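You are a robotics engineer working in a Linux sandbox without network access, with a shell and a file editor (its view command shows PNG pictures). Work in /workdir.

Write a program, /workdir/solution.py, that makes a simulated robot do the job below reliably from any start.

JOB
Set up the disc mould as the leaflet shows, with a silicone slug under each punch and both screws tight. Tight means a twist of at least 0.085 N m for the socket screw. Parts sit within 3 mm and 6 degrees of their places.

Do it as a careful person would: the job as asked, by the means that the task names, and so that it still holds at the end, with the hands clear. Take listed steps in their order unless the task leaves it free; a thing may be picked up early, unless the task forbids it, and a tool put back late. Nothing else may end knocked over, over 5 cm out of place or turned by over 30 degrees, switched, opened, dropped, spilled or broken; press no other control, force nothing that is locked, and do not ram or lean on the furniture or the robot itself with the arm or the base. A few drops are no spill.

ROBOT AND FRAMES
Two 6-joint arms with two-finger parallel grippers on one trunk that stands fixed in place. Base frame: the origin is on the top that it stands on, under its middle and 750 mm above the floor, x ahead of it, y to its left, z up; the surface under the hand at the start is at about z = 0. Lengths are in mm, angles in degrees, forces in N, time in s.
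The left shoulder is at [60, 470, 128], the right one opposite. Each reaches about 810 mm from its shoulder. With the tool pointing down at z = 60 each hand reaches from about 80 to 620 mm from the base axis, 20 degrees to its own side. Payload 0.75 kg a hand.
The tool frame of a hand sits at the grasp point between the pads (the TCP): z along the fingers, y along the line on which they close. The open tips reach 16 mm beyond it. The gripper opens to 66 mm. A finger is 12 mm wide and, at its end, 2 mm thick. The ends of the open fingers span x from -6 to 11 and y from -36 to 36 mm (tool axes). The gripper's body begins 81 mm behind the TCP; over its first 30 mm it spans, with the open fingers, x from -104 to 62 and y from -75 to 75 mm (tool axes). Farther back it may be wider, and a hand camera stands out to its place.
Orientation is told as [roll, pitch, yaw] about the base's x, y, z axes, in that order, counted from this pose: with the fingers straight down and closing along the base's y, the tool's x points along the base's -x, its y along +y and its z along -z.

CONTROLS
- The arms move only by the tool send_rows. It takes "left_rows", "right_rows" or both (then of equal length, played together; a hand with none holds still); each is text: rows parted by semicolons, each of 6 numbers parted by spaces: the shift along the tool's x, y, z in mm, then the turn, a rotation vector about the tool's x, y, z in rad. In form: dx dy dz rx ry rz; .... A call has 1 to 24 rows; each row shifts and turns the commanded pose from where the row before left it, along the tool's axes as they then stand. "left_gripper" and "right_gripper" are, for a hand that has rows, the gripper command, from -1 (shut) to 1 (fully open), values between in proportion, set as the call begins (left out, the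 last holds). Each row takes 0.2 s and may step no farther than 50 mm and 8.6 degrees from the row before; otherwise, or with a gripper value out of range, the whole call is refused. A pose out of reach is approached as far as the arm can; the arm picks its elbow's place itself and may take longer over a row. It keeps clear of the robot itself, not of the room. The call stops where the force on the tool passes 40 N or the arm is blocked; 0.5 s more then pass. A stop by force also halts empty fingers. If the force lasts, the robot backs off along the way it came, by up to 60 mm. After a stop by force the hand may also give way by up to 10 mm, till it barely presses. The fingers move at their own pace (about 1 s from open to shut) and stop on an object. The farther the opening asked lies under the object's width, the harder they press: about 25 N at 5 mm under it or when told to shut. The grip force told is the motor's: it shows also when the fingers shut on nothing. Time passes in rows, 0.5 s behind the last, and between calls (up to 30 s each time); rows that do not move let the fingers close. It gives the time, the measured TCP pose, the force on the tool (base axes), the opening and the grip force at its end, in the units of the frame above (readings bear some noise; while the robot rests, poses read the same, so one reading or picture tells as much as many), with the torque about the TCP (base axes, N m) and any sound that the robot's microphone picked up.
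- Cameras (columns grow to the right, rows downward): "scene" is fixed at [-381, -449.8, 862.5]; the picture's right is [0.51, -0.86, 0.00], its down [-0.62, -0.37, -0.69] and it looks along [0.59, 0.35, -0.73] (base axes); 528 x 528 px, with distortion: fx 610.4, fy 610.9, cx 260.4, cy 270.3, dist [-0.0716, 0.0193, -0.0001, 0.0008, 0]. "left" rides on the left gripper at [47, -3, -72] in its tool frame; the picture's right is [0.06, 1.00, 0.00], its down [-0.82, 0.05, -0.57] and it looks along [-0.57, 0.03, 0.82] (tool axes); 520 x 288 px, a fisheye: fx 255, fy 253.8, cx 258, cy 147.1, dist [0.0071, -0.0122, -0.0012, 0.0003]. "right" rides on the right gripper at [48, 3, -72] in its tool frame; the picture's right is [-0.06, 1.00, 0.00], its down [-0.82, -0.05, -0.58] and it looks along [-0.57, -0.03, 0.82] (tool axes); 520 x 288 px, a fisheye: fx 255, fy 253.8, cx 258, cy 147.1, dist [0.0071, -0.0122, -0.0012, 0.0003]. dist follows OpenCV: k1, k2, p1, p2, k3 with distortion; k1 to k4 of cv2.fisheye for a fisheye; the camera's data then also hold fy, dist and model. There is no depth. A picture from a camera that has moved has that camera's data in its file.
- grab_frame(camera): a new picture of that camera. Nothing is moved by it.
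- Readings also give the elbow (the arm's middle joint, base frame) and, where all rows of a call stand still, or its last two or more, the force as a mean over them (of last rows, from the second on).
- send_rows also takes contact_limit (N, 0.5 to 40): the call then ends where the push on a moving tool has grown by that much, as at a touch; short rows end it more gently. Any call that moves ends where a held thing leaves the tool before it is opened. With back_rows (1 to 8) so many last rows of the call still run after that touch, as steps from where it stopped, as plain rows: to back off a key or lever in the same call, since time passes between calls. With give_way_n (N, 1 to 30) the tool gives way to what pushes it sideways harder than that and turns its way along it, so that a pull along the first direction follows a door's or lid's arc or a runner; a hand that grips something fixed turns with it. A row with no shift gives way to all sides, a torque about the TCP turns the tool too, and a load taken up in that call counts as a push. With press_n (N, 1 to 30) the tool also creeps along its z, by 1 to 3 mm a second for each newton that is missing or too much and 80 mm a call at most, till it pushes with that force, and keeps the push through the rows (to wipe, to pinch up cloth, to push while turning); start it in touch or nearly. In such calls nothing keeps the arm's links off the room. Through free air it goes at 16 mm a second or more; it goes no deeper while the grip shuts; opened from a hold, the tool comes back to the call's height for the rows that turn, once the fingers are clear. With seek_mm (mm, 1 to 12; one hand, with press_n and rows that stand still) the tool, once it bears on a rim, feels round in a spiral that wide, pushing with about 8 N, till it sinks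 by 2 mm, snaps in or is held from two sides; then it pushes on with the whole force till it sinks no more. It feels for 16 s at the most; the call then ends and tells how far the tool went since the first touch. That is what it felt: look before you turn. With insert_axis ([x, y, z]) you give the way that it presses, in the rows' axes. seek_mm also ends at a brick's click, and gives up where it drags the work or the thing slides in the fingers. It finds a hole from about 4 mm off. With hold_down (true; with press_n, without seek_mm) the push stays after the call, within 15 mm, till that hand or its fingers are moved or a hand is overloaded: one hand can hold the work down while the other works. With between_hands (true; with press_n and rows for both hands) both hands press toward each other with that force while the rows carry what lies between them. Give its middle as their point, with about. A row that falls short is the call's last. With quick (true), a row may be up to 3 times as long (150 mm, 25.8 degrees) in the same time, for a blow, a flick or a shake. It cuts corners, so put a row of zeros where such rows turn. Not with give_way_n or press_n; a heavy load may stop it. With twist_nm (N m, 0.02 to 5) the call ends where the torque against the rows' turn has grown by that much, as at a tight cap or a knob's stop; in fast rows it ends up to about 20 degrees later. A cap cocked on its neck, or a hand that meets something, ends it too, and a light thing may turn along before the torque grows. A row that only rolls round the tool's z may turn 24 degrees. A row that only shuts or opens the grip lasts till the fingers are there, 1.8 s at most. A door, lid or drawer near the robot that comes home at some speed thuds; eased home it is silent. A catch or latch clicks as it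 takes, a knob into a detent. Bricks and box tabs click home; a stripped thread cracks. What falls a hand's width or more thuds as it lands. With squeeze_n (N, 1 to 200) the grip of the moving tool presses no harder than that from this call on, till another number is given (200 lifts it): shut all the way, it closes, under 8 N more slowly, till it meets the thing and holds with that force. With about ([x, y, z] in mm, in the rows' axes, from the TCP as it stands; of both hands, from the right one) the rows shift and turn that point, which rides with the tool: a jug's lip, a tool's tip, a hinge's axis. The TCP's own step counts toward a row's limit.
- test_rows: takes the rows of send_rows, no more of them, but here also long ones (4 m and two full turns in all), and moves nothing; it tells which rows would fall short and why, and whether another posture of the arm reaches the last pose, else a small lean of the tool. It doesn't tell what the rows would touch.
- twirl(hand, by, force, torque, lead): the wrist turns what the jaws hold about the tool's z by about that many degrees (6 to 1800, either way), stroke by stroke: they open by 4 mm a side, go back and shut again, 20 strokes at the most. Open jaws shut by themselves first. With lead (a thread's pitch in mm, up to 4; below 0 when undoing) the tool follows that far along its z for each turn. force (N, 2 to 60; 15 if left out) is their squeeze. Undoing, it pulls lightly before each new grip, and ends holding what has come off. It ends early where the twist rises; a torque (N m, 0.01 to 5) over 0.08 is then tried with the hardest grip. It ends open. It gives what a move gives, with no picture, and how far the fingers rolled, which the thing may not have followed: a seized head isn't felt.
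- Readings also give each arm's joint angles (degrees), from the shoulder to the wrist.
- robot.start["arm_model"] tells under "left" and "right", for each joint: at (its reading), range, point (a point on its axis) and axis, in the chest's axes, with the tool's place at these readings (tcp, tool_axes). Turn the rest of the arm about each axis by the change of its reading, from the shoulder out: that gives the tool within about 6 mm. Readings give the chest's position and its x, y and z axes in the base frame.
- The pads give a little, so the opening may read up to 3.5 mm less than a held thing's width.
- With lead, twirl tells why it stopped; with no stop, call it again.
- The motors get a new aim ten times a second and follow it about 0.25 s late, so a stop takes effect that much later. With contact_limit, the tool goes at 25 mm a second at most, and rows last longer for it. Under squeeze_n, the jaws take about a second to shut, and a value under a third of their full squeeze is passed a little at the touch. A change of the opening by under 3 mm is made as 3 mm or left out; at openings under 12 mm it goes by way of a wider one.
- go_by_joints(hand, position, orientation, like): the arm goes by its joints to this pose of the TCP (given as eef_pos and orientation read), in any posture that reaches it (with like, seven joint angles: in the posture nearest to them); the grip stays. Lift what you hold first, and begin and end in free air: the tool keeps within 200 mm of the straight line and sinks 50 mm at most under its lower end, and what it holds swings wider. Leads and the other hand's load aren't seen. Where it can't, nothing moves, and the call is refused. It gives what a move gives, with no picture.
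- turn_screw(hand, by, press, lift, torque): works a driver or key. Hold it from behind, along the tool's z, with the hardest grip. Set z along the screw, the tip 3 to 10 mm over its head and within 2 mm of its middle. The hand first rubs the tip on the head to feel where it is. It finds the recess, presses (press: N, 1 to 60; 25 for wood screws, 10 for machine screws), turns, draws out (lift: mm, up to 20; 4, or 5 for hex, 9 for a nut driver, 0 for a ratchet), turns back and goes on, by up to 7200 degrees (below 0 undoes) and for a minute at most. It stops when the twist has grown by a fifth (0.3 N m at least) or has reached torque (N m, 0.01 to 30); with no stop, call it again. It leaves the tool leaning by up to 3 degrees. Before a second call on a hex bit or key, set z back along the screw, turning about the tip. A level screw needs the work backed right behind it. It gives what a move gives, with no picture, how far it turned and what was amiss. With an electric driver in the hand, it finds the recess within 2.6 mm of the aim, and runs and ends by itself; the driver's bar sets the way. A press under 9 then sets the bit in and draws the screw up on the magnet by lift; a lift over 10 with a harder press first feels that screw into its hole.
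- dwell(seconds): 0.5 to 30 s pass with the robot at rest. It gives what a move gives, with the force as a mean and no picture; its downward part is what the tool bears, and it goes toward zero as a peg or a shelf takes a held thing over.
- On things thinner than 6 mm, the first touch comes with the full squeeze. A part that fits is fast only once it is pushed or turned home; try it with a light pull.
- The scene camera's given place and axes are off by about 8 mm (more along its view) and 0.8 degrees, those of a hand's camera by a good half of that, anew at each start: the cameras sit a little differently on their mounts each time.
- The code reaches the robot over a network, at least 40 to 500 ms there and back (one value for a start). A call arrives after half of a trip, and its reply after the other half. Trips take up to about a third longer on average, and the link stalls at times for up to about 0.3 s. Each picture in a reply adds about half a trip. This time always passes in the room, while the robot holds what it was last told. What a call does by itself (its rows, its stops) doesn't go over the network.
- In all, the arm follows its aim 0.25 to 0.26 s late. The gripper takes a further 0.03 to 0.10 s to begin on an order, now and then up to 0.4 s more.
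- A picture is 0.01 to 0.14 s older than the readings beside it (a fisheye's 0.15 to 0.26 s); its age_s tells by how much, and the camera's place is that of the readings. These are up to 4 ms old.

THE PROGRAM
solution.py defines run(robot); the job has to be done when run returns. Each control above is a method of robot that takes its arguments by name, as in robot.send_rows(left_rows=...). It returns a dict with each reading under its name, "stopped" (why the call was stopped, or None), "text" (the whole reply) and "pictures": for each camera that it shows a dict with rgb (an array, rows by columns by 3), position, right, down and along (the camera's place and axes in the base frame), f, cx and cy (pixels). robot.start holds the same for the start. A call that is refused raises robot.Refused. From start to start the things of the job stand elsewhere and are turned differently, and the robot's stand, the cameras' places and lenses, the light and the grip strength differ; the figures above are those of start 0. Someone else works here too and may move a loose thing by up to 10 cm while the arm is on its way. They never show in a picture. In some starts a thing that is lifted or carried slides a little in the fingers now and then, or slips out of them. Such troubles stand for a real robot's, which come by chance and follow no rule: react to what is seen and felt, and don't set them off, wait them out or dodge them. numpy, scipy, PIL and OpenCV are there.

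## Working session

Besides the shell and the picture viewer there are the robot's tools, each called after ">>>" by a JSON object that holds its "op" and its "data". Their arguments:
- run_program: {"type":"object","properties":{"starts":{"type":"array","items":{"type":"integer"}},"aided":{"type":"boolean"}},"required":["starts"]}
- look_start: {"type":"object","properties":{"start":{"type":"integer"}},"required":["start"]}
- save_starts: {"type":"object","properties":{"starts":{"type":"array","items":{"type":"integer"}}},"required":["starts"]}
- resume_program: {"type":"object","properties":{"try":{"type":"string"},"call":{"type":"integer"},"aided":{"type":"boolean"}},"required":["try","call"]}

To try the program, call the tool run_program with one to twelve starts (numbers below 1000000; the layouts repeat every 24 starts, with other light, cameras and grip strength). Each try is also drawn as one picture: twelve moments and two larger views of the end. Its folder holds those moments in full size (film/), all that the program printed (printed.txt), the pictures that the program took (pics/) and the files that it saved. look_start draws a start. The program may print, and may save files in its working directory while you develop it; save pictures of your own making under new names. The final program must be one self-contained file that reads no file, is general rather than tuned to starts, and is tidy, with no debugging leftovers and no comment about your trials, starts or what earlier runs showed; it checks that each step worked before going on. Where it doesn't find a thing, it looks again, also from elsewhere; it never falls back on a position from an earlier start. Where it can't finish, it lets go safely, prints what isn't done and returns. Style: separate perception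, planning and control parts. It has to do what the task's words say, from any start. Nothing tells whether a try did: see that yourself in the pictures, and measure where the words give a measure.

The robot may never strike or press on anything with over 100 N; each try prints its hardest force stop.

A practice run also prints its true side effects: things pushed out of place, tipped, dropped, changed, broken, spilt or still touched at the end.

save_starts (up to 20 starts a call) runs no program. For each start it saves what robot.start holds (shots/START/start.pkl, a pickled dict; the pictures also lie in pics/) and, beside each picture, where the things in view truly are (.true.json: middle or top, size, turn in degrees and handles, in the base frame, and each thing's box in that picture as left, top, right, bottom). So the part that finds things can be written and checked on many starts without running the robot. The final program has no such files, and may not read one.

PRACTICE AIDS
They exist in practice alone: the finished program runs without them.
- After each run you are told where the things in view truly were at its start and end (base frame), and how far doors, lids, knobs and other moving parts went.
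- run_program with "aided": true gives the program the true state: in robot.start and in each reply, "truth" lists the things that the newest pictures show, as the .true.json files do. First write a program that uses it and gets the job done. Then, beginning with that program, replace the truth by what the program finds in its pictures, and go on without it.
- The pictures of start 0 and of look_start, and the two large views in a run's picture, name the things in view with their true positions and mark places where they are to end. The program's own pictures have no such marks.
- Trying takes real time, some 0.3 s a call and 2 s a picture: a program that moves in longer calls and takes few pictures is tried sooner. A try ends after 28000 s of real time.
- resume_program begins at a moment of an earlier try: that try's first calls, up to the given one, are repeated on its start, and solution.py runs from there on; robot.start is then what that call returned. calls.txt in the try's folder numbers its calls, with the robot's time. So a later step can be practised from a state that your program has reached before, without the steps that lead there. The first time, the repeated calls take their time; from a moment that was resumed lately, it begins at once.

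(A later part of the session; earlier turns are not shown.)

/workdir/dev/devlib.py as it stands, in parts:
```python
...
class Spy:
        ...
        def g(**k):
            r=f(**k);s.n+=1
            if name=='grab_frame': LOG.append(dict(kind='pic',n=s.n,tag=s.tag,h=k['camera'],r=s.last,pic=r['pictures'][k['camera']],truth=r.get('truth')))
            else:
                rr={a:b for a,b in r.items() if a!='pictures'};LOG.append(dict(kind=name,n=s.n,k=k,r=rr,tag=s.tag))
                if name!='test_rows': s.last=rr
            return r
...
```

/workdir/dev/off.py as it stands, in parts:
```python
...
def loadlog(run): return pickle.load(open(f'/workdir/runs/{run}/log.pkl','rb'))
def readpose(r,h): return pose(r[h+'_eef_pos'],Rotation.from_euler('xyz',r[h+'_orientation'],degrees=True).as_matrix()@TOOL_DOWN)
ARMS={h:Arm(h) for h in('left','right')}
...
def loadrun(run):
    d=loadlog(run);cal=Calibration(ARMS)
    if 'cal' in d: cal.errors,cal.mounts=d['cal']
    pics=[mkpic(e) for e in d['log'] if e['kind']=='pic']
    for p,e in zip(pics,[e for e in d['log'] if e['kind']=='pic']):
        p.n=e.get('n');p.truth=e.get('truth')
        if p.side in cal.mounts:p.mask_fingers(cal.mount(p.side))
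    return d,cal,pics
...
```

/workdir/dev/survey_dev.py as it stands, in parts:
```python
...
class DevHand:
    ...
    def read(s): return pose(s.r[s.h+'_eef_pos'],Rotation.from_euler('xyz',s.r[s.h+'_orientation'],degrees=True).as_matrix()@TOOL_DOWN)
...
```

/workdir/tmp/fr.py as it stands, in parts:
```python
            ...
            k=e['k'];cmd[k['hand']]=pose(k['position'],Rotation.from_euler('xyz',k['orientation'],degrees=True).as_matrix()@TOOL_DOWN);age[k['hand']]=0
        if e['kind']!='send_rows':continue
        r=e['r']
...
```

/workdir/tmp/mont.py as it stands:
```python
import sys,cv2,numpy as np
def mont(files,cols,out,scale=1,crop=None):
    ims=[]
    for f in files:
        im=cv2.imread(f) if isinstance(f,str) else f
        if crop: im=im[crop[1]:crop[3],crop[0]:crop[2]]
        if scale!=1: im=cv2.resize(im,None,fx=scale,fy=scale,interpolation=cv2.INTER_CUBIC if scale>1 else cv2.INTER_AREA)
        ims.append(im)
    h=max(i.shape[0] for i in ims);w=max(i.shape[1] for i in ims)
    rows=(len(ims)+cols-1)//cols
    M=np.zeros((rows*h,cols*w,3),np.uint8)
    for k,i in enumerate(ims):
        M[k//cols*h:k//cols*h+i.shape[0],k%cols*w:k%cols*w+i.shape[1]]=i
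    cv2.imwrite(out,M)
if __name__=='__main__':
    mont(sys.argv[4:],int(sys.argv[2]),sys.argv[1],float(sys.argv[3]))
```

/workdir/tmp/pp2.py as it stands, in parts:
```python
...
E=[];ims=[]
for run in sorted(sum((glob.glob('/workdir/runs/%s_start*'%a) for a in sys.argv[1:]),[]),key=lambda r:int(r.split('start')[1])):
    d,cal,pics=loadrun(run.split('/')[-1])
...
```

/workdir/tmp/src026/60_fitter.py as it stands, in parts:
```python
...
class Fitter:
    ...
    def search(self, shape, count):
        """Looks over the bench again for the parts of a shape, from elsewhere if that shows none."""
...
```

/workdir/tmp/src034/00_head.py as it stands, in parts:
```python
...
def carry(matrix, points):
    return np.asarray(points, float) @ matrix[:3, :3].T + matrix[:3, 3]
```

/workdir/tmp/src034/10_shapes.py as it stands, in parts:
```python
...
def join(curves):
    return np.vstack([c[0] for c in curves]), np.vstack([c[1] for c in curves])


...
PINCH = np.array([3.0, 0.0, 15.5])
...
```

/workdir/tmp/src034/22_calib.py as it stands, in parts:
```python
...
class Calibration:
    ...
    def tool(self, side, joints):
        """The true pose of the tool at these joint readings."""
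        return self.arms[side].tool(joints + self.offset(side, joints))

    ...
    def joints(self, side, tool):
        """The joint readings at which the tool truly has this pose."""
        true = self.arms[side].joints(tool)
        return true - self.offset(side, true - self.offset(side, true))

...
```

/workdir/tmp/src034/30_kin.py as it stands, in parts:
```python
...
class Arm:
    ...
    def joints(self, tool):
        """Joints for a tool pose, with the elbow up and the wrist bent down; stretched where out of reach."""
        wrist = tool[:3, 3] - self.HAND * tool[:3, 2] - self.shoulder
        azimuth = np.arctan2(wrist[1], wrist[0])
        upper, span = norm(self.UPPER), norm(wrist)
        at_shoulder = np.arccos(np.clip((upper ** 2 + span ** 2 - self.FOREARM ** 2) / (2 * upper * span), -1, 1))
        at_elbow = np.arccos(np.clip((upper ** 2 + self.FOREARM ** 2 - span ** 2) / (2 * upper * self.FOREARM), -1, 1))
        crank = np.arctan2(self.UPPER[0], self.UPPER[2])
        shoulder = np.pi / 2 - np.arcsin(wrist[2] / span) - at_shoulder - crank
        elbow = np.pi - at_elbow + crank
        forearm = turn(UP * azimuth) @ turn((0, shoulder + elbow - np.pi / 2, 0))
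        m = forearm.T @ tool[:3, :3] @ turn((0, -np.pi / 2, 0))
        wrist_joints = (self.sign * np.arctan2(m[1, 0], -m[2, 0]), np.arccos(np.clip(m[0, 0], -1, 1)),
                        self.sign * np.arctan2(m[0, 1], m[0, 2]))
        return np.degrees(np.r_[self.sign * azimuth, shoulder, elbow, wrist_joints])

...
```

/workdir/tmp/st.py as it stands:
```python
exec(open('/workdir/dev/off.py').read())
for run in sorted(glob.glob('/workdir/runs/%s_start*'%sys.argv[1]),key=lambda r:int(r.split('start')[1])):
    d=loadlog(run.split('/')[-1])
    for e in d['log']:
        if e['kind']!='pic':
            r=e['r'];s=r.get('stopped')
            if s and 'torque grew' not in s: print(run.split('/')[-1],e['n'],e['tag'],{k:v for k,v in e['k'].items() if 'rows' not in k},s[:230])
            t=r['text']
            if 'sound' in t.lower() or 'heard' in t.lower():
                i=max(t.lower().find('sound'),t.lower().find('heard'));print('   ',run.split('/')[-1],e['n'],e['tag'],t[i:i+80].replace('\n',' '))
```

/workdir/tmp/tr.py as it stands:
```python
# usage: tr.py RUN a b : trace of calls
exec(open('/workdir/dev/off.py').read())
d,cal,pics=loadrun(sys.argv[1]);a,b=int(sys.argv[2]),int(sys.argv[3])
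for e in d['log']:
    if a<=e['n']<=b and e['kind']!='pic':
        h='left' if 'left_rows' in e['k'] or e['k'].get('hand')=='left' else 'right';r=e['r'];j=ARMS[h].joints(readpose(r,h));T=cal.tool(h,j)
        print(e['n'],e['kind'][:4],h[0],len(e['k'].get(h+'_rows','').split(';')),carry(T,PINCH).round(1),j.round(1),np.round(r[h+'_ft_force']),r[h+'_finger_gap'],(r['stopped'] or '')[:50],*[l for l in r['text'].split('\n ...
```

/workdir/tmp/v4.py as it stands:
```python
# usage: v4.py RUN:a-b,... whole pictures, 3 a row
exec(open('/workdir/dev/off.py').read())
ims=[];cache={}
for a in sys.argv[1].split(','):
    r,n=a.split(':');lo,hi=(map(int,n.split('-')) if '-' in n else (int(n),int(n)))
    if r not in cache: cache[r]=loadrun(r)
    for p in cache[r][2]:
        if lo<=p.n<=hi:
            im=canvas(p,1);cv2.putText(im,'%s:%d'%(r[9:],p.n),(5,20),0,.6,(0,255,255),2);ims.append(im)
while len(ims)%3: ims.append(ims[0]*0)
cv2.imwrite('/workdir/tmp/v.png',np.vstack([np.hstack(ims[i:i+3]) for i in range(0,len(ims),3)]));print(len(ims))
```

```bash
cd /workdir && python tmp/tr.py 034_start52 884 899 | cut -c1-250; python tmp/tr.py 034_start52 985 998| cut -c1-250; cat > tmp/body.py <<'E'
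exec(open('/workdir/dev/off.py').read())
import re
from collections import Counter
for run in sorted(sum((glob.glob('/workdir/runs/%s_start*'%a) for a in sys.argv[1:]),[]),key=lambda r:int(r.split('start')[1])):
    d=loadlog(run.split('/')[-1]);L=[]
    for e in d['log']:
        if e['kind']=='send_rows' and 'out of reach' in e['r']['text']:
            h='left' if 'left_rows' in e['k'] else 'right';j=ARMS[h].joints(readpose(e['r'],h))
            l=[l for l in e['r']['text'].split('\n') if 'out of reach' in l][0]
            L.append((e['n'],h[0],j.round(0).astype(int).tolist(),l[l.index('('):][:75]))
    for x in L[:6]: print(run[-7:],*x)
E
python tmp/body.py 031 034
```

```text
885 send r 3 [ 138.4 -349.2   34.3] [  44.6   -4.9  140.    10.8   76.5 -167.5] [2. 0. 4.] 41.8 
887 send r 5 [ 128.  -354.8   14.7] [  45.4   -2.7  143.2   11.5   71.6 -167.9] [ 0. -0.  4.] 41.8 
888 send r 1 [ 127.3 -355.2   15. ] [  45.5   -2.7  143.3   11.5   71.8 -167.8] [2. 0. 1.] 41.8 
889 send r 1 [ 127.1 -355.4   15. ] [  45.5   -2.7  143.3   11.5   71.9 -167.9] [0. 2. 1.] 41.8 
890 send r 1 [ 127.  -355.5   15. ] [  45.5   -2.7  143.3   11.5   71.9 -167.9] [2. 2. 1.] 41.8 
891 send r 1 [ 126.8 -355.6   15. ] [  45.5   -2.8  143.3   11.5   71.8 -167.9] [ 0.  2. -0.] 41.8 
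892 send r 1 [ 126.5 -355.9   14.9] [  45.5   -2.7  143.4   11.5   71.8 -167.9] [2. 1. 1.] 41.8 
893 send r 1 [ 126.4 -356.    14.9] [  45.4   -2.7  143.4   11.5   71.8 -167.9] [ 1.  2. -0.] 41.8 
894 send r 1 [ 130.3 -352.3   11.8] [  45.5   -2.6  143.4   11.5   70.3 -167.9] [-2. -2.  1.] 41.8 
895 send r 1 [ 129.8 -353.9   12.7] [  45.4   -2.7  143.4   11.3   70.7 -167.9] [-3. -2. -1.] 41.8 
896 send r 1 [ 128.4 -355.3   14.3] [  45.3   -2.8  143.3   11.4   71.5 -168. ] [ 0.  0. -3.] 41.8 
897 send r 1 [ 127.5 -356.2   14.9] [  45.3   -2.7  143.3   11.3   71.8 -167.8] [-0. -0. -2.] 41.8 
898 send r 1 [ 126.6 -357.4   16. ] [  45.    -2.7  143.3   11.4   72.4 -168.1] [-2. -1. -1.] 41.8 
899 send r 1 [ 130.9 -354.4   13.2] [  45.1   -2.8  143.3   11.2   70.9 -168. ] [-3. -2.  1.] 41.8 
985 send r 3 [ 137.6 -347.4   33.9] [  44.8   -4.4  139.7   11.1   76.6 -167.2] [1. 1. 3.] 41.8 
987 send r 5 [ 127.  -353.1   15.5] [  45.7   -3.   143.2   11.8   71.7 -167.4] [2. 1. 3.] 41.8 
988 send r 1 [ 125.  -354.5   14.5] [  45.8   -2.5  143.4   11.9   71.8 -167.4] [-0.  0.  2.] 41.8 
989 send r 1 [ 125.5 -354.4   16.2] [  45.7   -2.9  143.3   11.8   72.1 -167.7] [ 4.  3. -5.] 41.8 
990 send r 1 [ 125.7 -354.3   16.1] [  45.8   -3.   143.3   11.8   72.1 -167.6] [-3. -2.  1.] 41.8 
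991 send r 1 [ 126.  -354.    15.9] [  45.8   -2.9  143.3   11.8   72.  -167.6] [-2. -3.  1.] 23.7 
992 send r 7 [ 127.4 -353.6   58.5] [  45.9  -10.7  140.    11.1   82.1 -166. ] [-0.  1. -8.] 23.7 
994 go_b r 1 [ 127.9 -353.2   58.4] [  45.9  -10.7  140.    11.1   82.  -166. ] [ 1.  1. -3.] 23.7 
995 send r 24 [ 210.  -197.3   95. ] [63.  16.8 96.5 -1.3 97.5 13. ] [-4. -8. -2.] 23.7 
996 send r 20 [199.5 -64.4  90.4] [ 76.4  38.3  62.  -10.8 110.1 153. ] [ -3. -14.  -2.] 23.7 
998 send r 3 [198.8 -62.3  74.5] [ 76.4  39.4  63.  -10.4 107.9 154.2] [0. 2. 3.] 23.7 
start47 772 r [21, -10, 148, 18, 62, 28] (row 2: the arm would meet the robot's body; short by 5.0 mm and 0.0 degree
start47 828 r [22, -9, 148, 18, 61, 28] (row 2: the arm would meet the robot's body; short by 3.0 mm and 0.0 degree
start47 831 r [22, -9, 148, 18, 61, 28] (row 1: the arm would meet the robot's body; short by 3.0 mm and 1.0 degree
```

```bash
cd /workdir && awk '$1>=225 && $1<=345' runs/034_start49/notes.txt | grep -v "gap \|group\|target" | cut -c1-190 | head -50; python tmp/tr.py 034_start49 262 290 | cut -c1-200
```

```text
 228      sunk 2.5 lag 4.3 10.9
 228   sunk to 28.5
 232   judge 0.93 0.41 [ 0.38 -0.31 -0.01 -0.04 -0.16  0.01]
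 232 == set in the screw at (-80.0, -13.0) 
 234  take screw right 0 60 [ 231.33 -169.53   13.  ] 0
 238   spare screw 0.86 0.69 [-0.09  0.13  0.   -0.02  0.   -0.  ]
 240   spare screw 0.78 0.67 [-0.21 -0.09  0.05  0.01 -0.01 -0.  ]
 247   shut 8.4 32.8 [0.24 0.98 0.19]
 249   held 0.79 0.60 [-0.24 -0.2  -0.11  0.72 -0.12 -0.04] slid 0.82 [ 0.04 -0.14 -0.8   1.31 -0.29 -0.09] 8.4 
 252   held 0.71 0.60 [-0.12 -0.28 -0.18  0.61 -0.54 -0.05] slid 0.55 [ 5.28 -0.74  4.1   2.33  3.04 -0.45] 8.4 
 254   held 0.71 0.60 [-0.06 -0.27 -0.16  0.57  0.25 -0.05] slid 0.59 [ 2.14 -0.18  3.36  0.74  4.13 -0.11] 8.4 
 254   peck (0, 0) [ 0.42  0.21 10.3  -0.5   0.03  0.21]
 266      sunk 4.2 lag 4.6 8.1
 266   sunk to 28.2
 269 == start the screw at (-80.0, -13.0) 
 271  turn left 41.88432269871089 -198.1156773012891
 275   screw 0.30 0.67 [ 0.07 -0.2  -1.3 ] 26.0 [([26.0, 55.0], 15, -8.0)]
 282   stroke 21.0 {} 0.7 13.5 [-3.59 -1.44  7.37] 0.2 13.5 [-3.59 -1.44  7.37] turned 0 False
 283 TROUBLE Absent the fingers find no screw's head
 283 == start the screw at (-80.0, -13.0) recover
 285 == set in the screw at (-80.0, -13.0) 
 288   judge 0.30 0.72 [ 0.13  0.08  0.68 -0.02  0.07  0.  ]
 291   judge 0.22 0.65 [ 0.29  0.09  2.42 -0.06  0.19  0.  ]
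 294   judge 0.23 0.64 [ 0.01 -0.13 -1.13  0.08  0.01 -0.  ]
 297   judge 0.26 0.69 [-0.08  0.03  0.23 -0.02 -0.04  0.  ]
 297   cocked 0.30 0.79 [ 0.19  0.78 -0.05  1.27 -2.91  0.  ]
 297   cocked 0.30 0.65 [-0.49 -1.02  3.28  4.88 -4.7   0.01]
 297   cocked 0.26 0.64 [ 0.08  0.09 -0.84  1.51 -0.64 -0.  ]
 297   cocked 0.30 0.81 [ 1.12  0.2   0.08  4.53  0.66 -0.  ]
 297 TROUBLE Trouble the screw is not home
 297 == set in the screw at (-80.0, -13.0) recover
 299 == set in the screw at (-80.0, -13.0) 
 317   spare screw 0.35 0.67 [ 0.58  0.28  0.02 -0.02  0.01 -0.  ]
 317 astray ['0.82 3.7 80']
 317 near screw [155. -20.   0.] 4 (array([101.22,  38.08,   4.07]), 83)
 317  take screw right 0 60 [ 228.09 -211.4    13.  ] 0
 321   spare screw 0.85 0.69 [-0.1   0.22 -0.   -0.01  0.   -0.  ]
 323   spare screw 0.80 0.67 [-0.09 -0.4   0.05  0.01 -0.03 -0.  ]
 327   shut 8.4 32.8 [ 0.21 -0.19 -0.82]
 329   held 0.78 0.64 [-0.17 -0.01 -0.01  0.08 -0.46  0.  ] slid 0.59 [ -4.41   0.04   4.81  -0.33 -11.67  -0.  ] 8.4 
 332   held 0.74 0.64 [-0.08  0.   -0.12  0.15 -0.62  0.  ] slid 0.57 [-0.06 -0.15  3.85 -2.12  7.4   0.01] 8.4 
 334   held 0.73 0.63 [-0.03 -0.01 -0.1   0.03 -0.05  0.  ] slid 0.69 [ 0.79 -0.24  2.37 -1.98  8.26  0.01] 8.4 
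 334   peck (0, 0) [ 0.66  0.17  8.47 -0.23  0.17 -0.47]
 345      sunk 4.2 lag 3.7 11.0
 345   sunk to 28.2
262 send r 1 [144.7  61.8  51.9] [81.6 44.2 53.8 -1.1 84.5 -1.9] [0. 3. 3.] 8.4 
263 send r 1 [144.6  61.9  51.2] [81.6 44.3 53.9 -1.1 84.4 -1.9] [-1. -4.  2.] 8.4 
264 send r 1 [144.6  62.6  49.5] [81.6 44.3 54.1 -1.1 84.  -1.9] [-0.  3.  3.] 8.4 
265 send r 1 [144.7  62.1  47.4] [81.6 44.4 54.4 -1.1 83.7 -1.9] [1. 1. 3.] 8.4 
266 send r 1 [144.8  62.3  46.9] [81.6 44.3 54.5 -1.1 83.5 -1.9] [-0.  3.  8.] 8.4 
267 send r 1 [144.6  62.5  47.8] [81.6 44.4 54.2 -1.1 83.8 -1.8] [ -1. -12.  -2.] 8.4 
268 send r 1 [144.6  63.   47.8] [81.6 44.4 54.3 -1.  83.6 -1.9] [0. 5. 2.] 25.5 
269 send r 6 [143.8  62.8  77.3] [81.7 44.  49.4 -1.  89.3 -1.9] [ 1.  2. -4.] 25.5 
270 go_b r 1 [143.9  63.1  78. ] [81.7 43.9 49.4 -1.  89.3 -1.9] [-1.  3.  1.] 25.5 
271 send r 20 [ 245.4 -338.9  228.4] [ 35.9  -7.7 100.   -1.3 112.    4.7] [7. 5. 2.] 25.5 
272 send l 1 [243.8 340.9 229.7] [ 35.2  -8.6 100.2  -1.4 114.   -0.3] [ 3. -1.  0.] 26.4 
273 go_b l 1 [243.8 340.9 229.7] [ 35.2  -8.6 100.2  -1.4 114.   -0.3] [-1.  1. -2.] 26.4 
274 send l 18 [146.1  60.1  73.7] [ 77.9  16.   95.9  -1.2  70.3 119. ] [-1.  8. -0.] 26.4 
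276 send l 7 [146.5  60.3  47.9] [ 78.   17.9  98.5  -1.5  65.8 119.2] [ 1. -1.  3.] 26.4 
277 go_b l 1 [146.9  59.8  47.7] [ 78.   17.9  98.5  -1.6  65.5 119.4] [ 1. -2. -0.] 26.4 
278 send l 1 [146.9  59.8  47.7] [ 78.   17.9  98.5  -1.6  65.5 119.4] [ 0. -0. -0.] 26.4 
279 send l 1 [146.   62.   47.7] [ 78.   17.8  98.6  -1.4  66.1 119.2] [ 0.  3. -2.] 26.4 
280 send l 1 [146.   61.9  47.9] [ 78.   17.8  98.5  -1.4  66.1 119.2] [-1.  5. -1.] 26.4 
281 send l 1 [146.1  61.6  48. ] [ 78.   17.9  98.4  -1.4  66.2 119.2] [-0. -1.  1.] 26.4 
282 send l 1 [142.4  59.5  55.2] [ 78.3  17.1  98.2  -0.8  66.5 119.1] [-1.  4. -4.] 13.5 stopped in row 1 (left hand): the force on the too
283 send l 1 [142.5  59.4  55.4] [ 78.3  17.   98.2  -0.9  66.4 119.1] [ 0. -0. -0.] 20.3 
284 send l 1 [142.7  57.   59.7] [ 78.3  16.6  98.   -0.8  66.3 119.1] [-0. -1. -5.] 20.3 
285 send l 7 [143.5  54.1 115.6] [ 78.3  12.3  93.   -0.9  73.7 119. ] [ 0. -0. -5.] 20.3 
286 go_b l 1 [143.9  53.3 115.9] [ 78.3  12.3  92.9  -1.   73.6 119.1] [ 1. -3.  0.] 20.3 
287 send l 19 [147.   60.5  93.1] [78.4 19.7 86.7 -1.8 81.8 -0.1] [-1.  9. -2.] 20.3 
289 go_b l 1 [147.   59.7  93.5] [78.4 19.7 86.7 -1.8 81.7 -0.2] [ 0. -3.  1.] 20.3 
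290 send l 5 [193.   69.7  93.6] [72.  16.  91.8 -1.6 74.4 -7. ] [  3. -11.   0.] 20.3 
```

```bash
cd /workdir && python tmp/v4.py 034_start49:275-291 && python - <<'E'
import cv2
im=cv2.imread('/workdir/tmp/v.png');cv2.imwrite('/workdir/tmp/v.png',cv2.resize(im[:200,150:400],None,fx=4,fy=4,interpolation=cv2.INTER_CUBIC))
E
grep -h "  screw " runs/03[14]_start*/notes.txt | awk '$3<0.65' | cut -c1-140; grep -c "== start the screw" runs/03[14]_start*/notes.txt | tr '\n' ' '; grep -h -A4 "== start the screw" runs/03[14]_start*/notes.txt | grep "  screw " | sed 's/.*\[(//' | awk '{print $2,$3}' | sort | uniq -c
```

```text
3
 405   screw 0.44 0.67 [-0.29 -0.16 -0.36] 26.0 [([26.0, 53.0], 6, -64.0)]
 433   screw 0.30 0.69 [ 0.1   0.02 -0.16] 26.0 []
 291   screw 0.59 0.67 [-0.37  0.44  1.96] 26.0 [([25.0, 53.0], 13, 3.0)]
 353   screw 0.29 0.67 [ 0.26  0.04 -0.46] 26.0 [([25.0, 53.0], 15, -65.0)]
 538   screw 0.64 0.43 [ 0.    0.08 -0.71] 20.0 [([20.0, 46.0], 0, -51.0)]
 274   screw 0.35 0.67 [ 0.17  0.05 -0.56] 26.0 [([26.0, 55.0], 13, -107.0)]
 275   screw 0.30 0.67 [ 0.07 -0.2  -1.3 ] 26.0 [([26.0, 55.0], 15, -8.0)]
runs/031_start13/notes.txt:2 runs/031_start14/notes.txt:2 runs/031_start15/notes.txt:2 runs/031_start16/notes.txt:2 runs/034_start41/notes.txt:2 runs/034_start42/notes.txt:2 runs/034_start43/notes.txt:2 runs/034_start44/notes.txt:2 runs/034_start45/notes.txt:2 runs/034_start46/notes.txt:2 runs/034_start47/notes.txt:2 runs/034_start48/notes.txt:2 runs/034_start49/notes.txt:4 runs/034_start50/notes.txt:2 runs/034_start51/notes.txt:2 runs/034_start52/notes.txt:2      18 52.0], 0,
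      1 53.0], 13,
      1 53.0], 15,
      1 53.0], 6,
      1 55.0], 13,
      1 55.0], 15,
      1 screw 0.30
      1 screw 0.70
      1 screw 0.76
      1 screw 0.79
      1 screw 0.81
      2 screw 0.82
      1 screw 0.83
      1 screw 0.84
      1 screw 0.87
```

View /workdir/tmp/v.png

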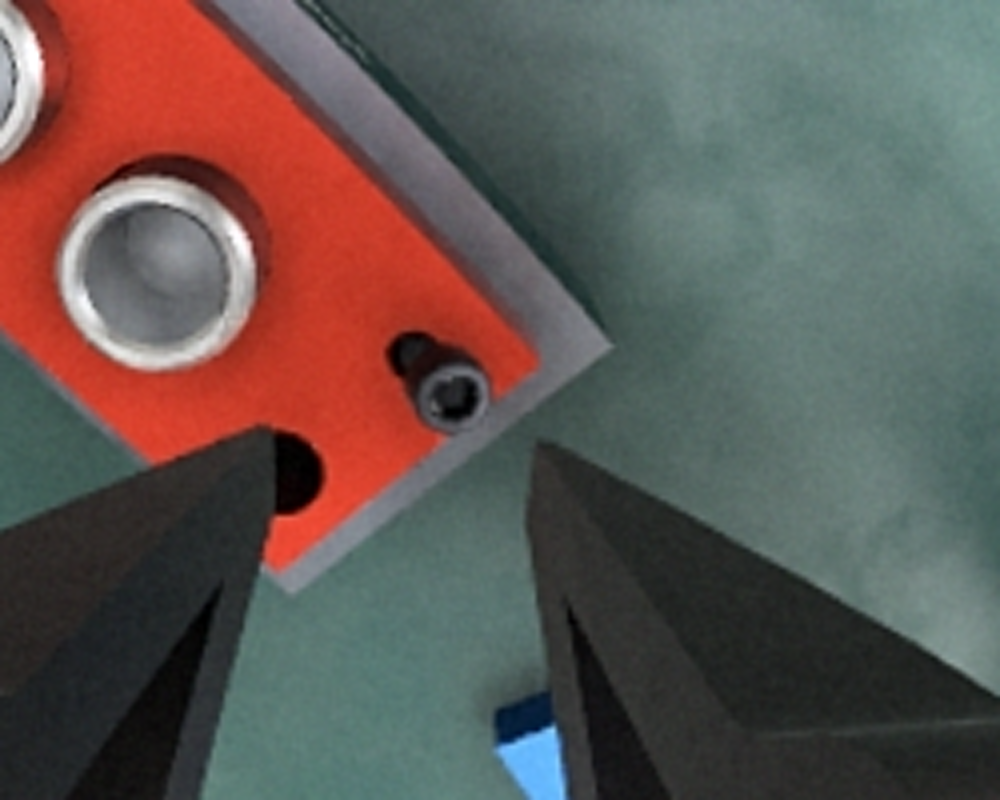

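```bash
cd /workdir && cat > tmp/sl.py <<'E'
exec(open('/workdir/dev/off.py').read())
import re
for run in sorted(sum((glob.glob('/workdir/runs/%s_start*'%a) for a in sys.argv[1:]),[]),key=lambda r:int(r.split('start')[1])):
    d,cal,pics=loadrun(run.split('/')[-1]);N=open(run+'/notes.txt').read().split('\n');E={e['n']:e for e in d['log']}
    for k,l in enumerate(N):
        if '== start the screw' in l and 'recover' not in l and 'sunk to' in N[k-1]:
            n=int(N[k-1].split()[0]);g=[x for x in N[k-8:k] if 'gap' in x][-1];ng=int(g.split()[0])
            off=np.array([float(v) for v in re.search(r'\[(.*)\]',g).group(1).split()])
            def P(n):
                h='left' if 'left_rows' in E[n]['k'] else 'right';return carry(cal.tool(h,ARMS[h].joints(readpose(E[n]['r'],h))),PINCH+(0,0,19))
            s=[x for x in N[k:k+6] if '  screw 0' in x][0]
            print(run[-2:],N[k-1][5:].strip(),'|',N[k-2][15:].strip(),'| off',(off+P(n)-P(ng))[:2].round(1),'relaxed',(off+P(n+1)-P(ng)).round(1)[:2],'dz %.1f'%(P(n+1)-P(n))[2],'open',(off+P(n+2)-P(ng)).round(1)[:2],'|',s.split()[2],s.split('26.0',1)[1][:28])
E
python tmp/sl.py 031 034
```

```text
13 sunk to 27.3 | 3.3 lag 0.9 11.8 | off [0.9 0.9] relaxed [0.8 0.9] dz -0.0 open [0.9 1.7] | 0.81  [([26.0, 52.0], 0, -58.0)]
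13 sunk to 25.5 | 1.5 lag 3.7 13.8 | off [1.8 0.3] relaxed [1.6 0.5] dz 0.0 open [2.3 0.5] | 0.44  [([26.0, 53.0], 6, -64.0)]
14 sunk to 25.4 | 1.4 lag 3.4 10.1 | off [-0.4 -0.1] relaxed [-0.4 -0.1] dz 0.0 open [-0.7 -0.1] | 0.84  [([26.0, 52.0], 0, -52.0)]
14 sunk to 28.6 | 4.6 lag 4.9 11.0 | off [-0.2  2.2] relaxed [-0.1  2. ] dz 0.0 open [0.1 2.2] | 0.76  [([26.0, 52.0], 0, -86.0)]
15 sunk to 27.0 | 3.0 lag 2.0 11.0 | off [-0.6 -0.7] relaxed [-0.5 -0.7] dz -0.0 open [-0.5 -0.6] | 0.79  [([26.0, 52.0], 0, -56.0)]
15 sunk to 26.0 | 2.0 lag 3.9 12.5 | off [0.5 0.9] relaxed [0.5 1. ] dz -0.0 open [0.5 1. ] | 0.78  [([26.0, 52.0], 0, -63.0)]
16 sunk to 27.7 | 3.7 lag 5.4 12.8 | off [1.5 1.9] relaxed [1.3 2.1] dz 0.6 open [2.  1.9] | 0.91  [([26.0, 52.0], 0, -50.0)]
16 sunk to 27.8 | 3.8 lag 5.2 12.4 | off [2.1 1.3] relaxed [2.2 1.5] dz 0.0 open [2.2 1.5] | 0.30  []
41 sunk to 29.2 | 5.2 lag 3.4 12.2 | off [0.8 1.3] relaxed [1.  1.6] dz -0.0 open [1.  1.5] | 0.59  [([25.0, 53.0], 13, 3.0)]
41 sunk to 27.1 | 3.1 lag 4.1 12.2 | off [ 0.3 -0.7] relaxed [ 0.4 -0.8] dz 0.1 open [ 1.1 -0. ] | 0.77  [([26.0, 52.0], 0, -77.0)]
42 sunk to 26.0 | 2.0 lag 4.9 9.8 | off [ 0.1 -0.2] relaxed [ 0.2 -0.2] dz -0.0 open [ 0.2 -0.2] | 0.77  [([26.0, 52.0], 0, -37.0)]
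42 sunk to 26.9 | 2.9 lag 3.4 13.0 | off [-0.5 -0. ] relaxed [-0.4 -0. ] dz 0.1 open [0.1 0.9] | 0.81  []
43 sunk to 26.3 | 2.3 lag 4.2 14.3 | off [ 0.1 -0.8] relaxed [-0.  -0.8] dz -0.0 open [ 0.1 -0.2] | 0.86  [([26.0, 52.0], 0, -53.0)]
43 sunk to 24.8 | 0.8 lag 3.4 14.5 | off [ 1.  -0.8] relaxed [ 0.9 -0.8] dz -0.1 open [ 0.9 -0.7] | 0.70  []
44 sunk to 26.0 | 2.0 lag 2.9 11.6 | off [-0.3  0.7] relaxed [-0.3  0.6] dz 0.1 open [-0.3  0.5] | 0.82  [([26.0, 52.0], 0, -68.0)]
44 sunk to 28.3 | 4.3 lag 5.6 10.2 | off [2.4 0.5] relaxed [2.5 0.8] dz 0.4 open [2.6 1.5] | 0.29  [([25.0, 53.0], 15, -65.0)]
45 sunk to 25.6 | 1.6 lag 3.7 11.9 | off [-0.3 -0.1] relaxed [-0.4  0. ] dz 0.0 open [-0.4  0. ] | 0.84  [([26.0, 52.0], 0, -63.0)]
45 sunk to 26.8 | 2.8 lag 4.5 9.4 | off [0.8 1.3] relaxed [0.8 1.4] dz 0.0 open [0.9 1. ] | 0.79  [([26.0, 52.0], 0, -80.0)]
46 sunk to 25.8 | 1.8 lag 4.3 13.2 | off [ 0.2 -0.5] relaxed [ 0.2 -0.4] dz -0.0 open [0.4 0.1] | 0.83  [([26.0, 52.0], 0, -57.0)]
46 sunk to 25.8 | 1.8 lag 3.3 12.2 | off [0.5 0.9] relaxed [0.6 0.9] dz -0.0 open [0.5 1.2] | 0.79  []
47 sunk to 27.5 | 3.5 lag 5.0 7.6 | off [0.7 0.3] relaxed [1.1 1.2] dz 2.2 open [1.5 1.1] | 0.35  [([26.0, 55.0], 13, -107.0)
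47 sunk to 26.2 | 2.2 lag 3.3 13.5 | off [ 1.5 -0.2] relaxed [ 1.5 -0.2] dz 0.1 open [ 1.5 -0.1] | 0.84  []
48 sunk to 26.8 | 2.8 lag 3.6 11.4 | off [-0.2  1.1] relaxed [-0.2  1.1] dz -0.1 open [0.3 2.4] | 0.87  []
48 sunk to 28.6 | 4.6 lag 4.1 9.2 | off [ 0.9 -0.7] relaxed [ 1.  -0.6] dz -0.0 open [ 0.7 -0.4] | 0.72  [([26.0, 52.0], 0, -89.0)]
49 sunk to 28.2 | 4.2 lag 4.6 8.1 | off [-0.9  0.4] relaxed [-1.1  0.5] dz 0.9 open [-1.2  1.2] | 0.30  [([26.0, 55.0], 15, -8.0)]
49 sunk to 28.2 | 4.2 lag 3.7 11.0 | off [-0.2  1.3] relaxed [-0.4  1.3] dz -0.0 open [-0.5  1.8] | 0.82  []
49 sunk to 27.4 | 3.4 lag 4.1 9.6 | off [-0.7  0.1] relaxed [-0.6 -0.4] dz -0.0 open [-0.8 -0.4] | 0.78  [([26.0, 52.0], 0, 38.0)]
50 sunk to 25.4 | 1.4 lag 1.9 11.6 | off [-0.1  0.5] relaxed [-0.1  0.5] dz -0.0 open [-0.1  1.1] | 0.80  [([26.0, 52.0], 0, -39.0)]
50 sunk to 27.2 | 3.2 lag 1.8 10.3 | off [0.2 0.6] relaxed [0.2 0.6] dz 0.0 open [0.3 0.8] | 0.82  []
51 sunk to 27.5 | 3.5 lag 2.4 11.3 | off [1.2 1.6] relaxed [1.  1.7] dz 0.7 open [0.6 2.4] | 0.84  [([26.0, 52.0], 0, -60.0)]
51 sunk to 25.4 | 1.4 lag 2.3 14.0 | off [ 0.3 -0.5] relaxed [ 0.3 -0.4] dz -0.0 open [ 0.2 -0.3] | 0.76  []
52 sunk to 28.6 | 4.6 lag 4.5 8.5 | off [0.4 1.3] relaxed [0.3 1. ] dz 0.1 open [0.7 1.4] | 0.86  [([26.0, 52.0], 0, -46.0)]
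52 sunk to 25.4 | 1.4 lag 3.8 10.7 | off [ 0.6 -0.4] relaxed [ 0.5 -0.4] dz 0.1 open [ 1.1 -0.2] | 0.83  []
```

```bash
cd /workdir && awk '$1>=470 && $1<=495' runs/034_start44/notes.txt | cut -c1-220; python tmp/tr.py 034_start44 480 489 | cut -c1-220; n=$(grep -m1 "pillar is not home" runs/034_start49/notes.txt | awk '{print $1}'); awk -v n=$n '$1>=n-45 && $1<=n+110' runs/034_start49/notes.txt | grep -v "gap \|group\|target" | cut -c1-150
```

```text
 474   stroke 8.0 {} 0.8 8.1 [ 1.5  -0.21  0.62] 32.7 8.4 [ 0.46 -0.56  0.79] turned 239 None
 486   stroke 8.0 {} 2.7 8.7 [ 1.88  0.1  -0.28] 33.2 0.0 [ 4.09 -9.54 -0.89] turned 88 stopped in row 14 (right hand): the force on the tool passed its limit at 40 N (the readin
480 send r 1 [221.8 -66.6  42.4] [  69.2   21.7   93.5   -1.5   64.5 -118. ] [-2. -7. -0.] 20.5 
481 send r 1 [221.8 -66.3  41.4] [  69.3   21.9   93.5   -1.6   64.4 -117.8] [-3. -7.  1.] 20.5 
482 send r 1 [222.4 -64.7  41.4] [  69.3   21.9   93.5   -1.6   64.  -117.8] [ 2.  4. -5.] 20.5 
483 send r 1 [222.5 -64.2  42.4] [  69.3   21.7   93.5   -1.6   63.9 -117.8] [ 3.  8. -2.] 20.5 
484 send r 1 [223.2 -62.8  42.5] [  69.3   21.7   93.5   -1.6   63.4 -117.8] [2. 4. 0.] 20.5 
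485 send r 1 [224.  -65.1  42.6] [  69.2   21.7   93.6   -1.9   63.9 -117.6] [ 2.  0. -0.] 8.7 
486 send r 24 [226.2 -74.8  42. ] [ 68.5  21.5  94.   -2.3  64.3 -29.7] [-0. -1. -1.] 0.0 stopped in row 14 (right hand): the force on the t
487 send r 1 [226.3 -74.6  42.4] [ 68.5  21.5  93.9  -2.2  64.5 -30.3] [-0. -2. -5.] 0.0 
488 send r 1 [226.2 -74.4  43.1] [ 68.5  21.4  93.9  -2.2  64.5 -30.3] [-0.  1. -4.] 20.1 
489 send r 6 [234.2 -73.1  44.5] [  67.8   21.4   93.6   -2.5   64.8 -117. ] [ 6.  6. -5.] 20.1 
1097   held 0.84 0.52 [ 0.36 -0.15  0.04  0.27  0.31  0.08] slid 0.85 [-0.76 -0.06  2.93  0.41  0.8   0.15] 10.8 
1097   peck (0, 0) [-0.99 -1.42  5.21 -0.59  0.93  0.01]
1113      sunk 20.4 lag 1.0 11.5
1115      sunk 20.2 lag 3.0 12.8
1117      sunk 19.8 lag 4.8 7.2
1118      sunk 19.5 lag 4.3 2.2
1118   sunk to 27.5
1124   judge 0.30 0.62 [ 0.11  0.14  0.11  0.11 -0.34 -0.  ]
1127   judge 0.30 0.63 [-0.11  0.07 -0.75 -1.04 -0.84  0.  ]
1130   judge 0.36 0.63 [-0.52  0.27 -0.51 -0.28 -0.53  0.  ]
1130   cocked 0.84 0.78 [ 0.64  0.49 16.83 -1.79 -2.68 -0.  ]
1130  take pillar right 0 75 [174.    60.07  27.3 ] 0
1140   shut 10.8 32.8 [-0.96 -0.98 -1.52]
1141 TROUBLE Trouble the pillar is not home
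1141 == set in the pillar at (-80.0, 13.0) recover
1143 == set in the pillar at (-80.0, 13.0) 
1144   held 0.73 0.55 [ 0.24 -0.09 -0.11  0.15  1.78  0.02] slid 0.82 [ 2.59 -0.2   5.25 -0.03 -2.19  0.15] 10.8 ADOPT
1147   held 0.83 0.59 [-0.16  0.06  0.    0.15  0.36  0.03] slid 0.81 [ 0.56  0.05  2.55  0.13 -1.11  0.07] 10.8 
1149   held 0.77 0.57 [-0.23  0.01  0.01  0.04  0.33  0.01] slid 0.77 [ 0.01  0.    3.26  0.01 -0.86  0.  ] 10.8 
1149   peck (0, 0) [ 0.15  0.64  5.17 -0.3   0.24  0.22]
1169      sunk 14.1 lag 6.8 2.3
1170      sunk 13.9 lag 6.5 6.6
1171      sunk 13.5 lag 6.1 6.4
1172      sunk 13.3 lag 5.9 6.3
1172   sunk to 21.3
1178   judge 0.30 0.63 [-0.09 -0.22 -2.03  0.68 -0.56 -0.  ]
1181   judge 0.30 0.64 [-0.27  0.37 -0.3  -0.77 -0.55 -0.  ]
1184   judge 0.30 0.62 [-0.2   0.3  -0.94 -0.29  0.03 -0.  ]
1184   cocked 0.81 0.75 [ 0.71  0.64 15.73 -1.8  -4.62  0.  ]
1184  take pillar right 0 75 [174.29  61.5   26.64] 0
1194   shut 10.6 33.1 [0.18 1.35 1.97]
1195 TROUBLE Trouble the pillar is not home
1195 == set in the pillar at (-80.0, 13.0) recover
1197 == set in the pillar at (-80.0, 13.0) 
1198   held 0.76 0.61 [ 0.98 -0.01  0.3  -0.19  3.71 -0.  ] slid 0.80 [ 1.68 -0.04  2.61 -0.27  2.64 -0.04] 10.6 
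1201   held 0.79 0.62 [ 0.82  0.01  0.34 -0.09  3.69  0.  ] slid 0.84 [-3.24  0.06  5.91  0.06 14.35  0.06] 10.6 
1203   held 0.63 0.61 [ 0.76 -0.01  0.02 -0.03  1.49 -0.  ] slid 0.79 [ 2.1  -0.06  5.26 -0.18  1.56 -0.05] 10.6 ADOPT
1203   peck (0, 0) [ 1.25  1.08  0.44  1.84 -0.74  0.3 ]
1216      sunk 26.1 lag 6.2 11.2
1217      sunk 26.1 lag 6.3 4.0
1218      sunk 25.8 lag 5.9 8.0
1222      sunk 17.4 lag 4.2 3.5
1222   sunk to 25.4
1228   judge 0.82 0.62 [ 0.04  0.05 -0.46 -0.   -0.02 -0.  ]
1231   judge 0.86 0.62 [-0.02  0.03 -0.52  0.08 -0.01  0.  ]
1231 == set in the pillar at (56.0, -13.0) 
1231  take pillar right -16 45 [ 220.57 -308.61    4.  ] 0
1235   spare pillar 0.79 1.00 [-0.45 -0.16  0.01  0.   -0.01 -0.  ]
1237   spare pillar 0.91 0.85 [ 0.01 -0.36  0.02  0.01 -0.   -0.  ]
1243   shut 10.6 33.1 [0.22 0.38 0.73]
1245   held 0.88 0.46 [-0.08 -0.11 -0.08  0.39 -0.21  0.19] slid 0.92 [-3.34 -0.05  6.69  0.74  3.53  0.5 ] 10.6 
1248   held 0.91 0.47 [-0.06 -0.12 -0.05  0.47 -0.3   0.23] slid 0.78 [-3.72  0.19  5.91  0.72  1.61  0.35] 10.6 
1250   held 0.80 0.46 [-0.15 -0.07 -0.02  0.32 -0.41  0.15] slid 0.78 [-1.92 -0.01  4.46  0.34 -0.11  0.22] 10.6 
1250   peck (0, 0) [-0.82  2.04  9.05  0.44  0.2  -0.02]
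```

```bash
cd /workdir && n=$(grep -m1 "turned in the" runs/034_start51/notes.txt | awk '{print $1}'); awk -v n=$n '$1>=n-25 && $1<=n+40' runs/034_start51/notes.txt | grep -v "gap \|group\|target" | cut -c1-170; grep -h TROUBLE runs/03[14]_start*/notes.txt | cut -c14- | sort | uniq -c | sort -rn; python tmp/st.py 034 | cut -c1-200 | head -20
```

```text
1032      sunk 2.3 lag 5.3 4.9
1032   sunk to 45.1
1036   judge slug 0.39
1036 == set in the punch at (-48.0, 0.0) 
1036  take punch right 8 75 [  26.37 -127.93    0.  ] 0
1040   spare punch 0.70 1.00 [ 2.27 -0.55  0.08  0.03  0.02 -0.  ]
1042   spare punch 0.71 1.00 [ 0.05  0.33  0.27 -0.03  0.05 -0.  ]
1049   shut 23.8 23.2 [-0.63 -0.4   0.65]
1051   held 0.74 0.70 [ 0.04 -0.02 -0.49  0.5   0.   -0.11] slid 0.60 [-4.3  -0.21  3.73  0.18 17.23 -0.08] 23.8 
1054   held 0.33 0.69 [ 0.83 -0.63  0.34 -1.31  1.45  0.27] slid 0.60 [-3.92 -0.1   7.39  0.64 17.03 -0.21] 23.8 ADOPT
1054 TROUBLE Trouble the punch has turned in the fingers
1054 == set in the punch at (-48.0, 0.0) recover
1056 == set in the punch at (-48.0, 0.0) 
1057   held 0.59 0.82 [-0.04 -0.03 -0.02 -0.33  0.42  0.28] slid 0.71 [  6.75   0.09  -3.98  -0.77 -16.36   0.51] 23.8 
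1060   held 0.59 0.83 [-0.06 -0.09 -0.04 -0.26  0.2   0.32] slid 0.81 [  6.91   0.04  -4.21  -0.22 -16.52   0.01] 23.8 
1062   held 0.55 0.82 [-0.04 -0.08 -0.02 -0.3   0.25  0.34] slid 0.77 [  6.84   0.06  -4.1   -0.37 -16.56   0.13] 23.8 
1062   peck (0, 0) [-0.03 -0.3   9.92 -0.2  -0.05  0.2 ]
1076   held 0.55 0.81 [-0.05 -0.08 -0.05 -0.29  0.26  0.33] slid 0.77 [  6.79   0.05  -4.03  -0.26 -16.79   0.03] 23.8 
1076   peck (0, 0) [ 0.73 -0.66  7.75 -0.36 -0.2   0.11]
1090   held 0.55 0.81 [ 0.02 -0.06 -0.08 -0.36  0.11  0.35] slid 0.76 [  6.85   0.06  -4.14  -0.47 -16.65   0.22] 23.8 
1090   peck [0.85 0.85] [-1.13 -1.08  8.43 -0.15  0.29 -0.24]
     18 Askew this grasp of the slug does not suit its seat
      7 Absent the fingers have missed the slug
      5 Trouble the fingers do not get to the punch
      3 Absent the insert is not where it was
      2 Trouble the punch is not home
      2 Trouble the pillar is not home
      2 Trouble the left arm was stopped in row 6 (left hand): the held thing left the tool; the commanded pose is now the measured one
      2 Trouble the left arm was stopped in row 5 (left hand): the held thing left the tool; the commanded pose is now the measured one
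      2 Trouble the fingers do not get to the slug
      2 Trouble the fingers do not get to the screw
      2 Askew this grasp of the punch does not suit its seat
      1 Trouble the screw is not home
      1 Trouble the right arm was stopped in row 7 (right hand): the held thing left the tool; the commanded pose is now the measured one
      1 Trouble the punch has turned in the fingers
      1 Trouble the left arm was stopped in row 7 (left hand): the held thing left the tool; the commanded pose is now the measured one
      1 Askew this grasp of the screw does not suit its seat
      1 Askew the punch does not go in
      1 Absent the punch is not where it was
      1 Absent the fingers find no screw's head
034_start43 232 4 set in the retainer plate at (-12.0, 0.0) {} stopped in row 6 (left hand): the held thing left the tool; the commanded pose is now the measured one
034_start44 486 9 tighten the screw at (56.0, 13.0) {'quick': False} stopped in row 14 (right hand): the force on the tool passed its limit at 40 N (the readings are from after the stop); the commande
034_start47 804 13 set in the slug at (24.0, 0.0) {'right_gripper': -1.0} stopped in row 1 (right hand): the force on the tool passed its limit at 40 N (the readings are from after the stop); the comm
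034_start49 282 6 start the screw at (-80.0, -13.0) {'left_gripper': -1.0} stopped in row 1 (left hand): the force on the tool passed its limit at 51 N (the readings are from after the stop); the comm
```

```bash
cd /workdir && cat > tmp/wg.py <<'E'
import sys,glob,re
from collections import defaultdict
S=defaultdict(list)
for run in sorted(sum((glob.glob('/workdir/runs/%s_start*'%a) for a in sys.argv[1:]),[])):
    cur=[];pecks=0
    for l in open(run+'/notes.txt'):
        if '== set in' in l: nm=l.split('set in the ')[1].split(' at')[0];cur=[];pecks=0
        if ' peck ' in l: pecks+=1
        m=re.search(r'  sunk (-?[\d.]+) lag',l)
        if m: cur.append(m.group(1))
        if 'sunk to' in l: S[nm].append((run[-2:],pecks,cur));cur=[];pecks=0
for nm,v in S.items(): print(nm,len(v),'pecks>1:',[(r,p) for r,p,c in v if p>1],'\n    ',' | '.join(r+': '+' '.join(c) for r,p,c in v if len(c)>1))
E
python tmp/wg.py 031 034; cat tmp/smoke.py
```

```text
insert 48 pecks>1: [('13', 2), ('46', 4), ('51', 2), ('52', 2)] 
     41: 9.0 1.2 | 51: 9.3 1.7 | 52: 11.9 3.3
retainer plate 16 pecks>1: [('16', 3), ('51', 3), ('52', 2)] 
     14: 4.5 1.5 | 52: 18.2 13.8 9.1 4.9
screw 33 pecks>1: [] 
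     42: 6.4 2.0
slug 48 pecks>1: [('13', 2), ('14', 2), ('16', 2), ('43', 2), ('44', 2), ('45', 4), ('45', 3), ('48', 3), ('51', 2), ('51', 3), ('52', 2)] 
     
punch 49 pecks>1: [('13', 4), ('14', 5), ('14', 2), ('16', 2), ('42', 4), ('42', 3), ('43', 2), ('47', 2), ('48', 2), ('49', 3), ('51', 3)] 
     13: 7.6 6.8 | 13: 11.1 11.1 10.8 10.7 | 15: 8.1 7.4 | 15: 7.7 7.5 | 16: 9.0 8.9 8.9 8.8 | 42: 10.3 7.2 | 42: 9.6 6.4 | 47: 8.0 7.8 7.3 | 51: 7.6 7.4
pillar 34 pecks>1: [] 
     13: 4.1 4.0 3.8 3.6 | 42: 3.6 2.0 | 43: 4.2 4.0 3.8 3.4 | 43: 18.1 17.9 17.0 0.1 | 45: 11.5 1.9 | 47: 18.4 8.3 3.2 | 47: 19.4 4.8 2.4 | 48: 19.7 3.1 | 49: 20.4 20.2 19.8 19.5 | 49: 14.1 13.9 13.5 13.3 | 49: 26.1 26.1 25.8 17.4 | 50: 11.1 2.2
press plate 16 pecks>1: [('48', 2)] 
     48: 7.1 3.0 | 50: 11.3 2.6
thermometer 16 pecks>1: [('15', 5), ('42', 2)] 
     13: 3.7 3.6 3.0 | 14: 3.9 3.7 2.7 | 42: 3.8 3.5 2.9 | 43: 3.9 3.9 3.6 3.6 | 45: 3.7 3.5 3.4 | 48: 3.6 3.4 | 50: 3.6 3.6 3.5 | 52: 3.8 3.6 3.4
# kinematic mock: runs solution.py against the logged pictures of a run. usage: smoke.py RUN [max calls]
import sys,os,pickle,time,numpy as np
src=open('/workdir/solution.py').read();import types;M=types.ModuleType('solution');sys.modules['solution']=M;exec(compile(src,'solution.py','exec'),M.__dict__)
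d=pickle.load(open('/workdir/runs/%s/log.pkl'%sys.argv[1],'rb'));MAX=int(sys.argv[2]) if len(sys.argv)>2 else 10**9
os.makedirs('/tmp/smoke',exist_ok=True);os.chdir('/tmp/smoke')
ARM={h:M.Arm(h) for h in M.SIDES};P=[e for e in d['log'] if e['kind']=='pic']
for e in P: e['j']=ARM[e['h']].joints(M.read_pose(e['r'],e['h']))
class Done(BaseException): pass
class R:
    class Refused(Exception): pass
    def __init__(s): s.start=d['start'];s.r={k:v for k,v in s.start.items() if k!='pictures'};s.cmd={h:M.read_pose(s.r,h) for h in M.SIDES};s.n=0
    def hand(s,h):
        f=sys._getframe()
        while f and not isinstance(f.f_locals.get('self'),M.Hand): f=f.f_back
        return f.f_locals['self']
    def step(s):
        f=sys._getframe()
        while f and 'step' not in f.f_locals or (f and not isinstance(f.f_locals['step'],M.Step)): f=f.f_back
        return M.leaflet_steps().index(f.f_locals['step']) if f else 99
    def reply(s,h):
        s.n+=1
        if s.n>MAX: raise Done
        H=s.hand(h);j=ARM[h].joints(s.cmd[h]);q=j-(ARM[h].joints(H.command_for(j))-j);T=ARM[h].tool(q);s.r=dict(s.r,stopped=None)
        s.r[h+'_eef_pos']=T[:3,3].tolist();s.r[h+'_orientation']=M.Rotation.from_matrix(T[:3,:3]@M.TOOL_DOWN).as_euler('xyz',degrees=True).tolist();return s.r
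    def send_rows(s,**k):
        h='left' if 'left_rows' in k else 'right'
        for row in k[h+'_rows'].split(';'):
            v=np.array(row.split(),float);assert np.linalg.norm(v[:3])<=50*(1+2*k.get('quick',0)) and np.linalg.norm(v[3:])<=.1501*(1+2*k.get('quick',0)),v
            s.cmd[h]=s.cmd[h]@M.step_pose(v)
        r=s.reply(h)
        if h+'_gripper' in k:
            g=k[h+'_gripper'];f=sys._getframe()
            while f and f.f_code.co_name not in('take','stroke'): f=f.f_back
            r[h+'_finger_gap']=33*(g+1) if g>-1 else (f.f_locals.get('width',9)-.7 if f else 0);r[h+'_gripper_force']=30*(g==-1)
        if 'twist_nm' in k: r['stopped']='the torque grew'
        return r
    def go_by_joints(s,hand,position,orientation,like):
        s.cmd[hand]=M.read_pose({hand+'_eef_pos':position,hand+'_orientation':orientation},hand);return s.reply(hand)
    def grab_frame(s,camera):
        j=ARM[camera].joints(M.read_pose(s.r,camera));k=s.step();s.n+=1
        e=min((e for e in P if e['h']==camera),key=lambda e:np.abs(e['j']-j).sum()+3*abs(int(e['tag'].split()[0] or 0)-k)+abs(e['r'][camera+'_finger_gap']-s.r[camera+'_finger_gap']))
        if np.abs(e['j']-j).max()<4:
            for f in('_eef_pos','_orientation'): s.hand(camera).reply[camera+f]=e['r'][camera+f]
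        return dict(pictures={camera:e['pic']},truth=e['truth'])
t0=time.time();r=R()
try: M.run(r)
except Done: pass
print('calls',r.n,'%.0f s'%(time.time()-t0))
if os.path.exists('notes.txt'): os.system('grep -E "==|TROUBLE|Error" notes.txt | cut -c1-110 | tail -25')
```

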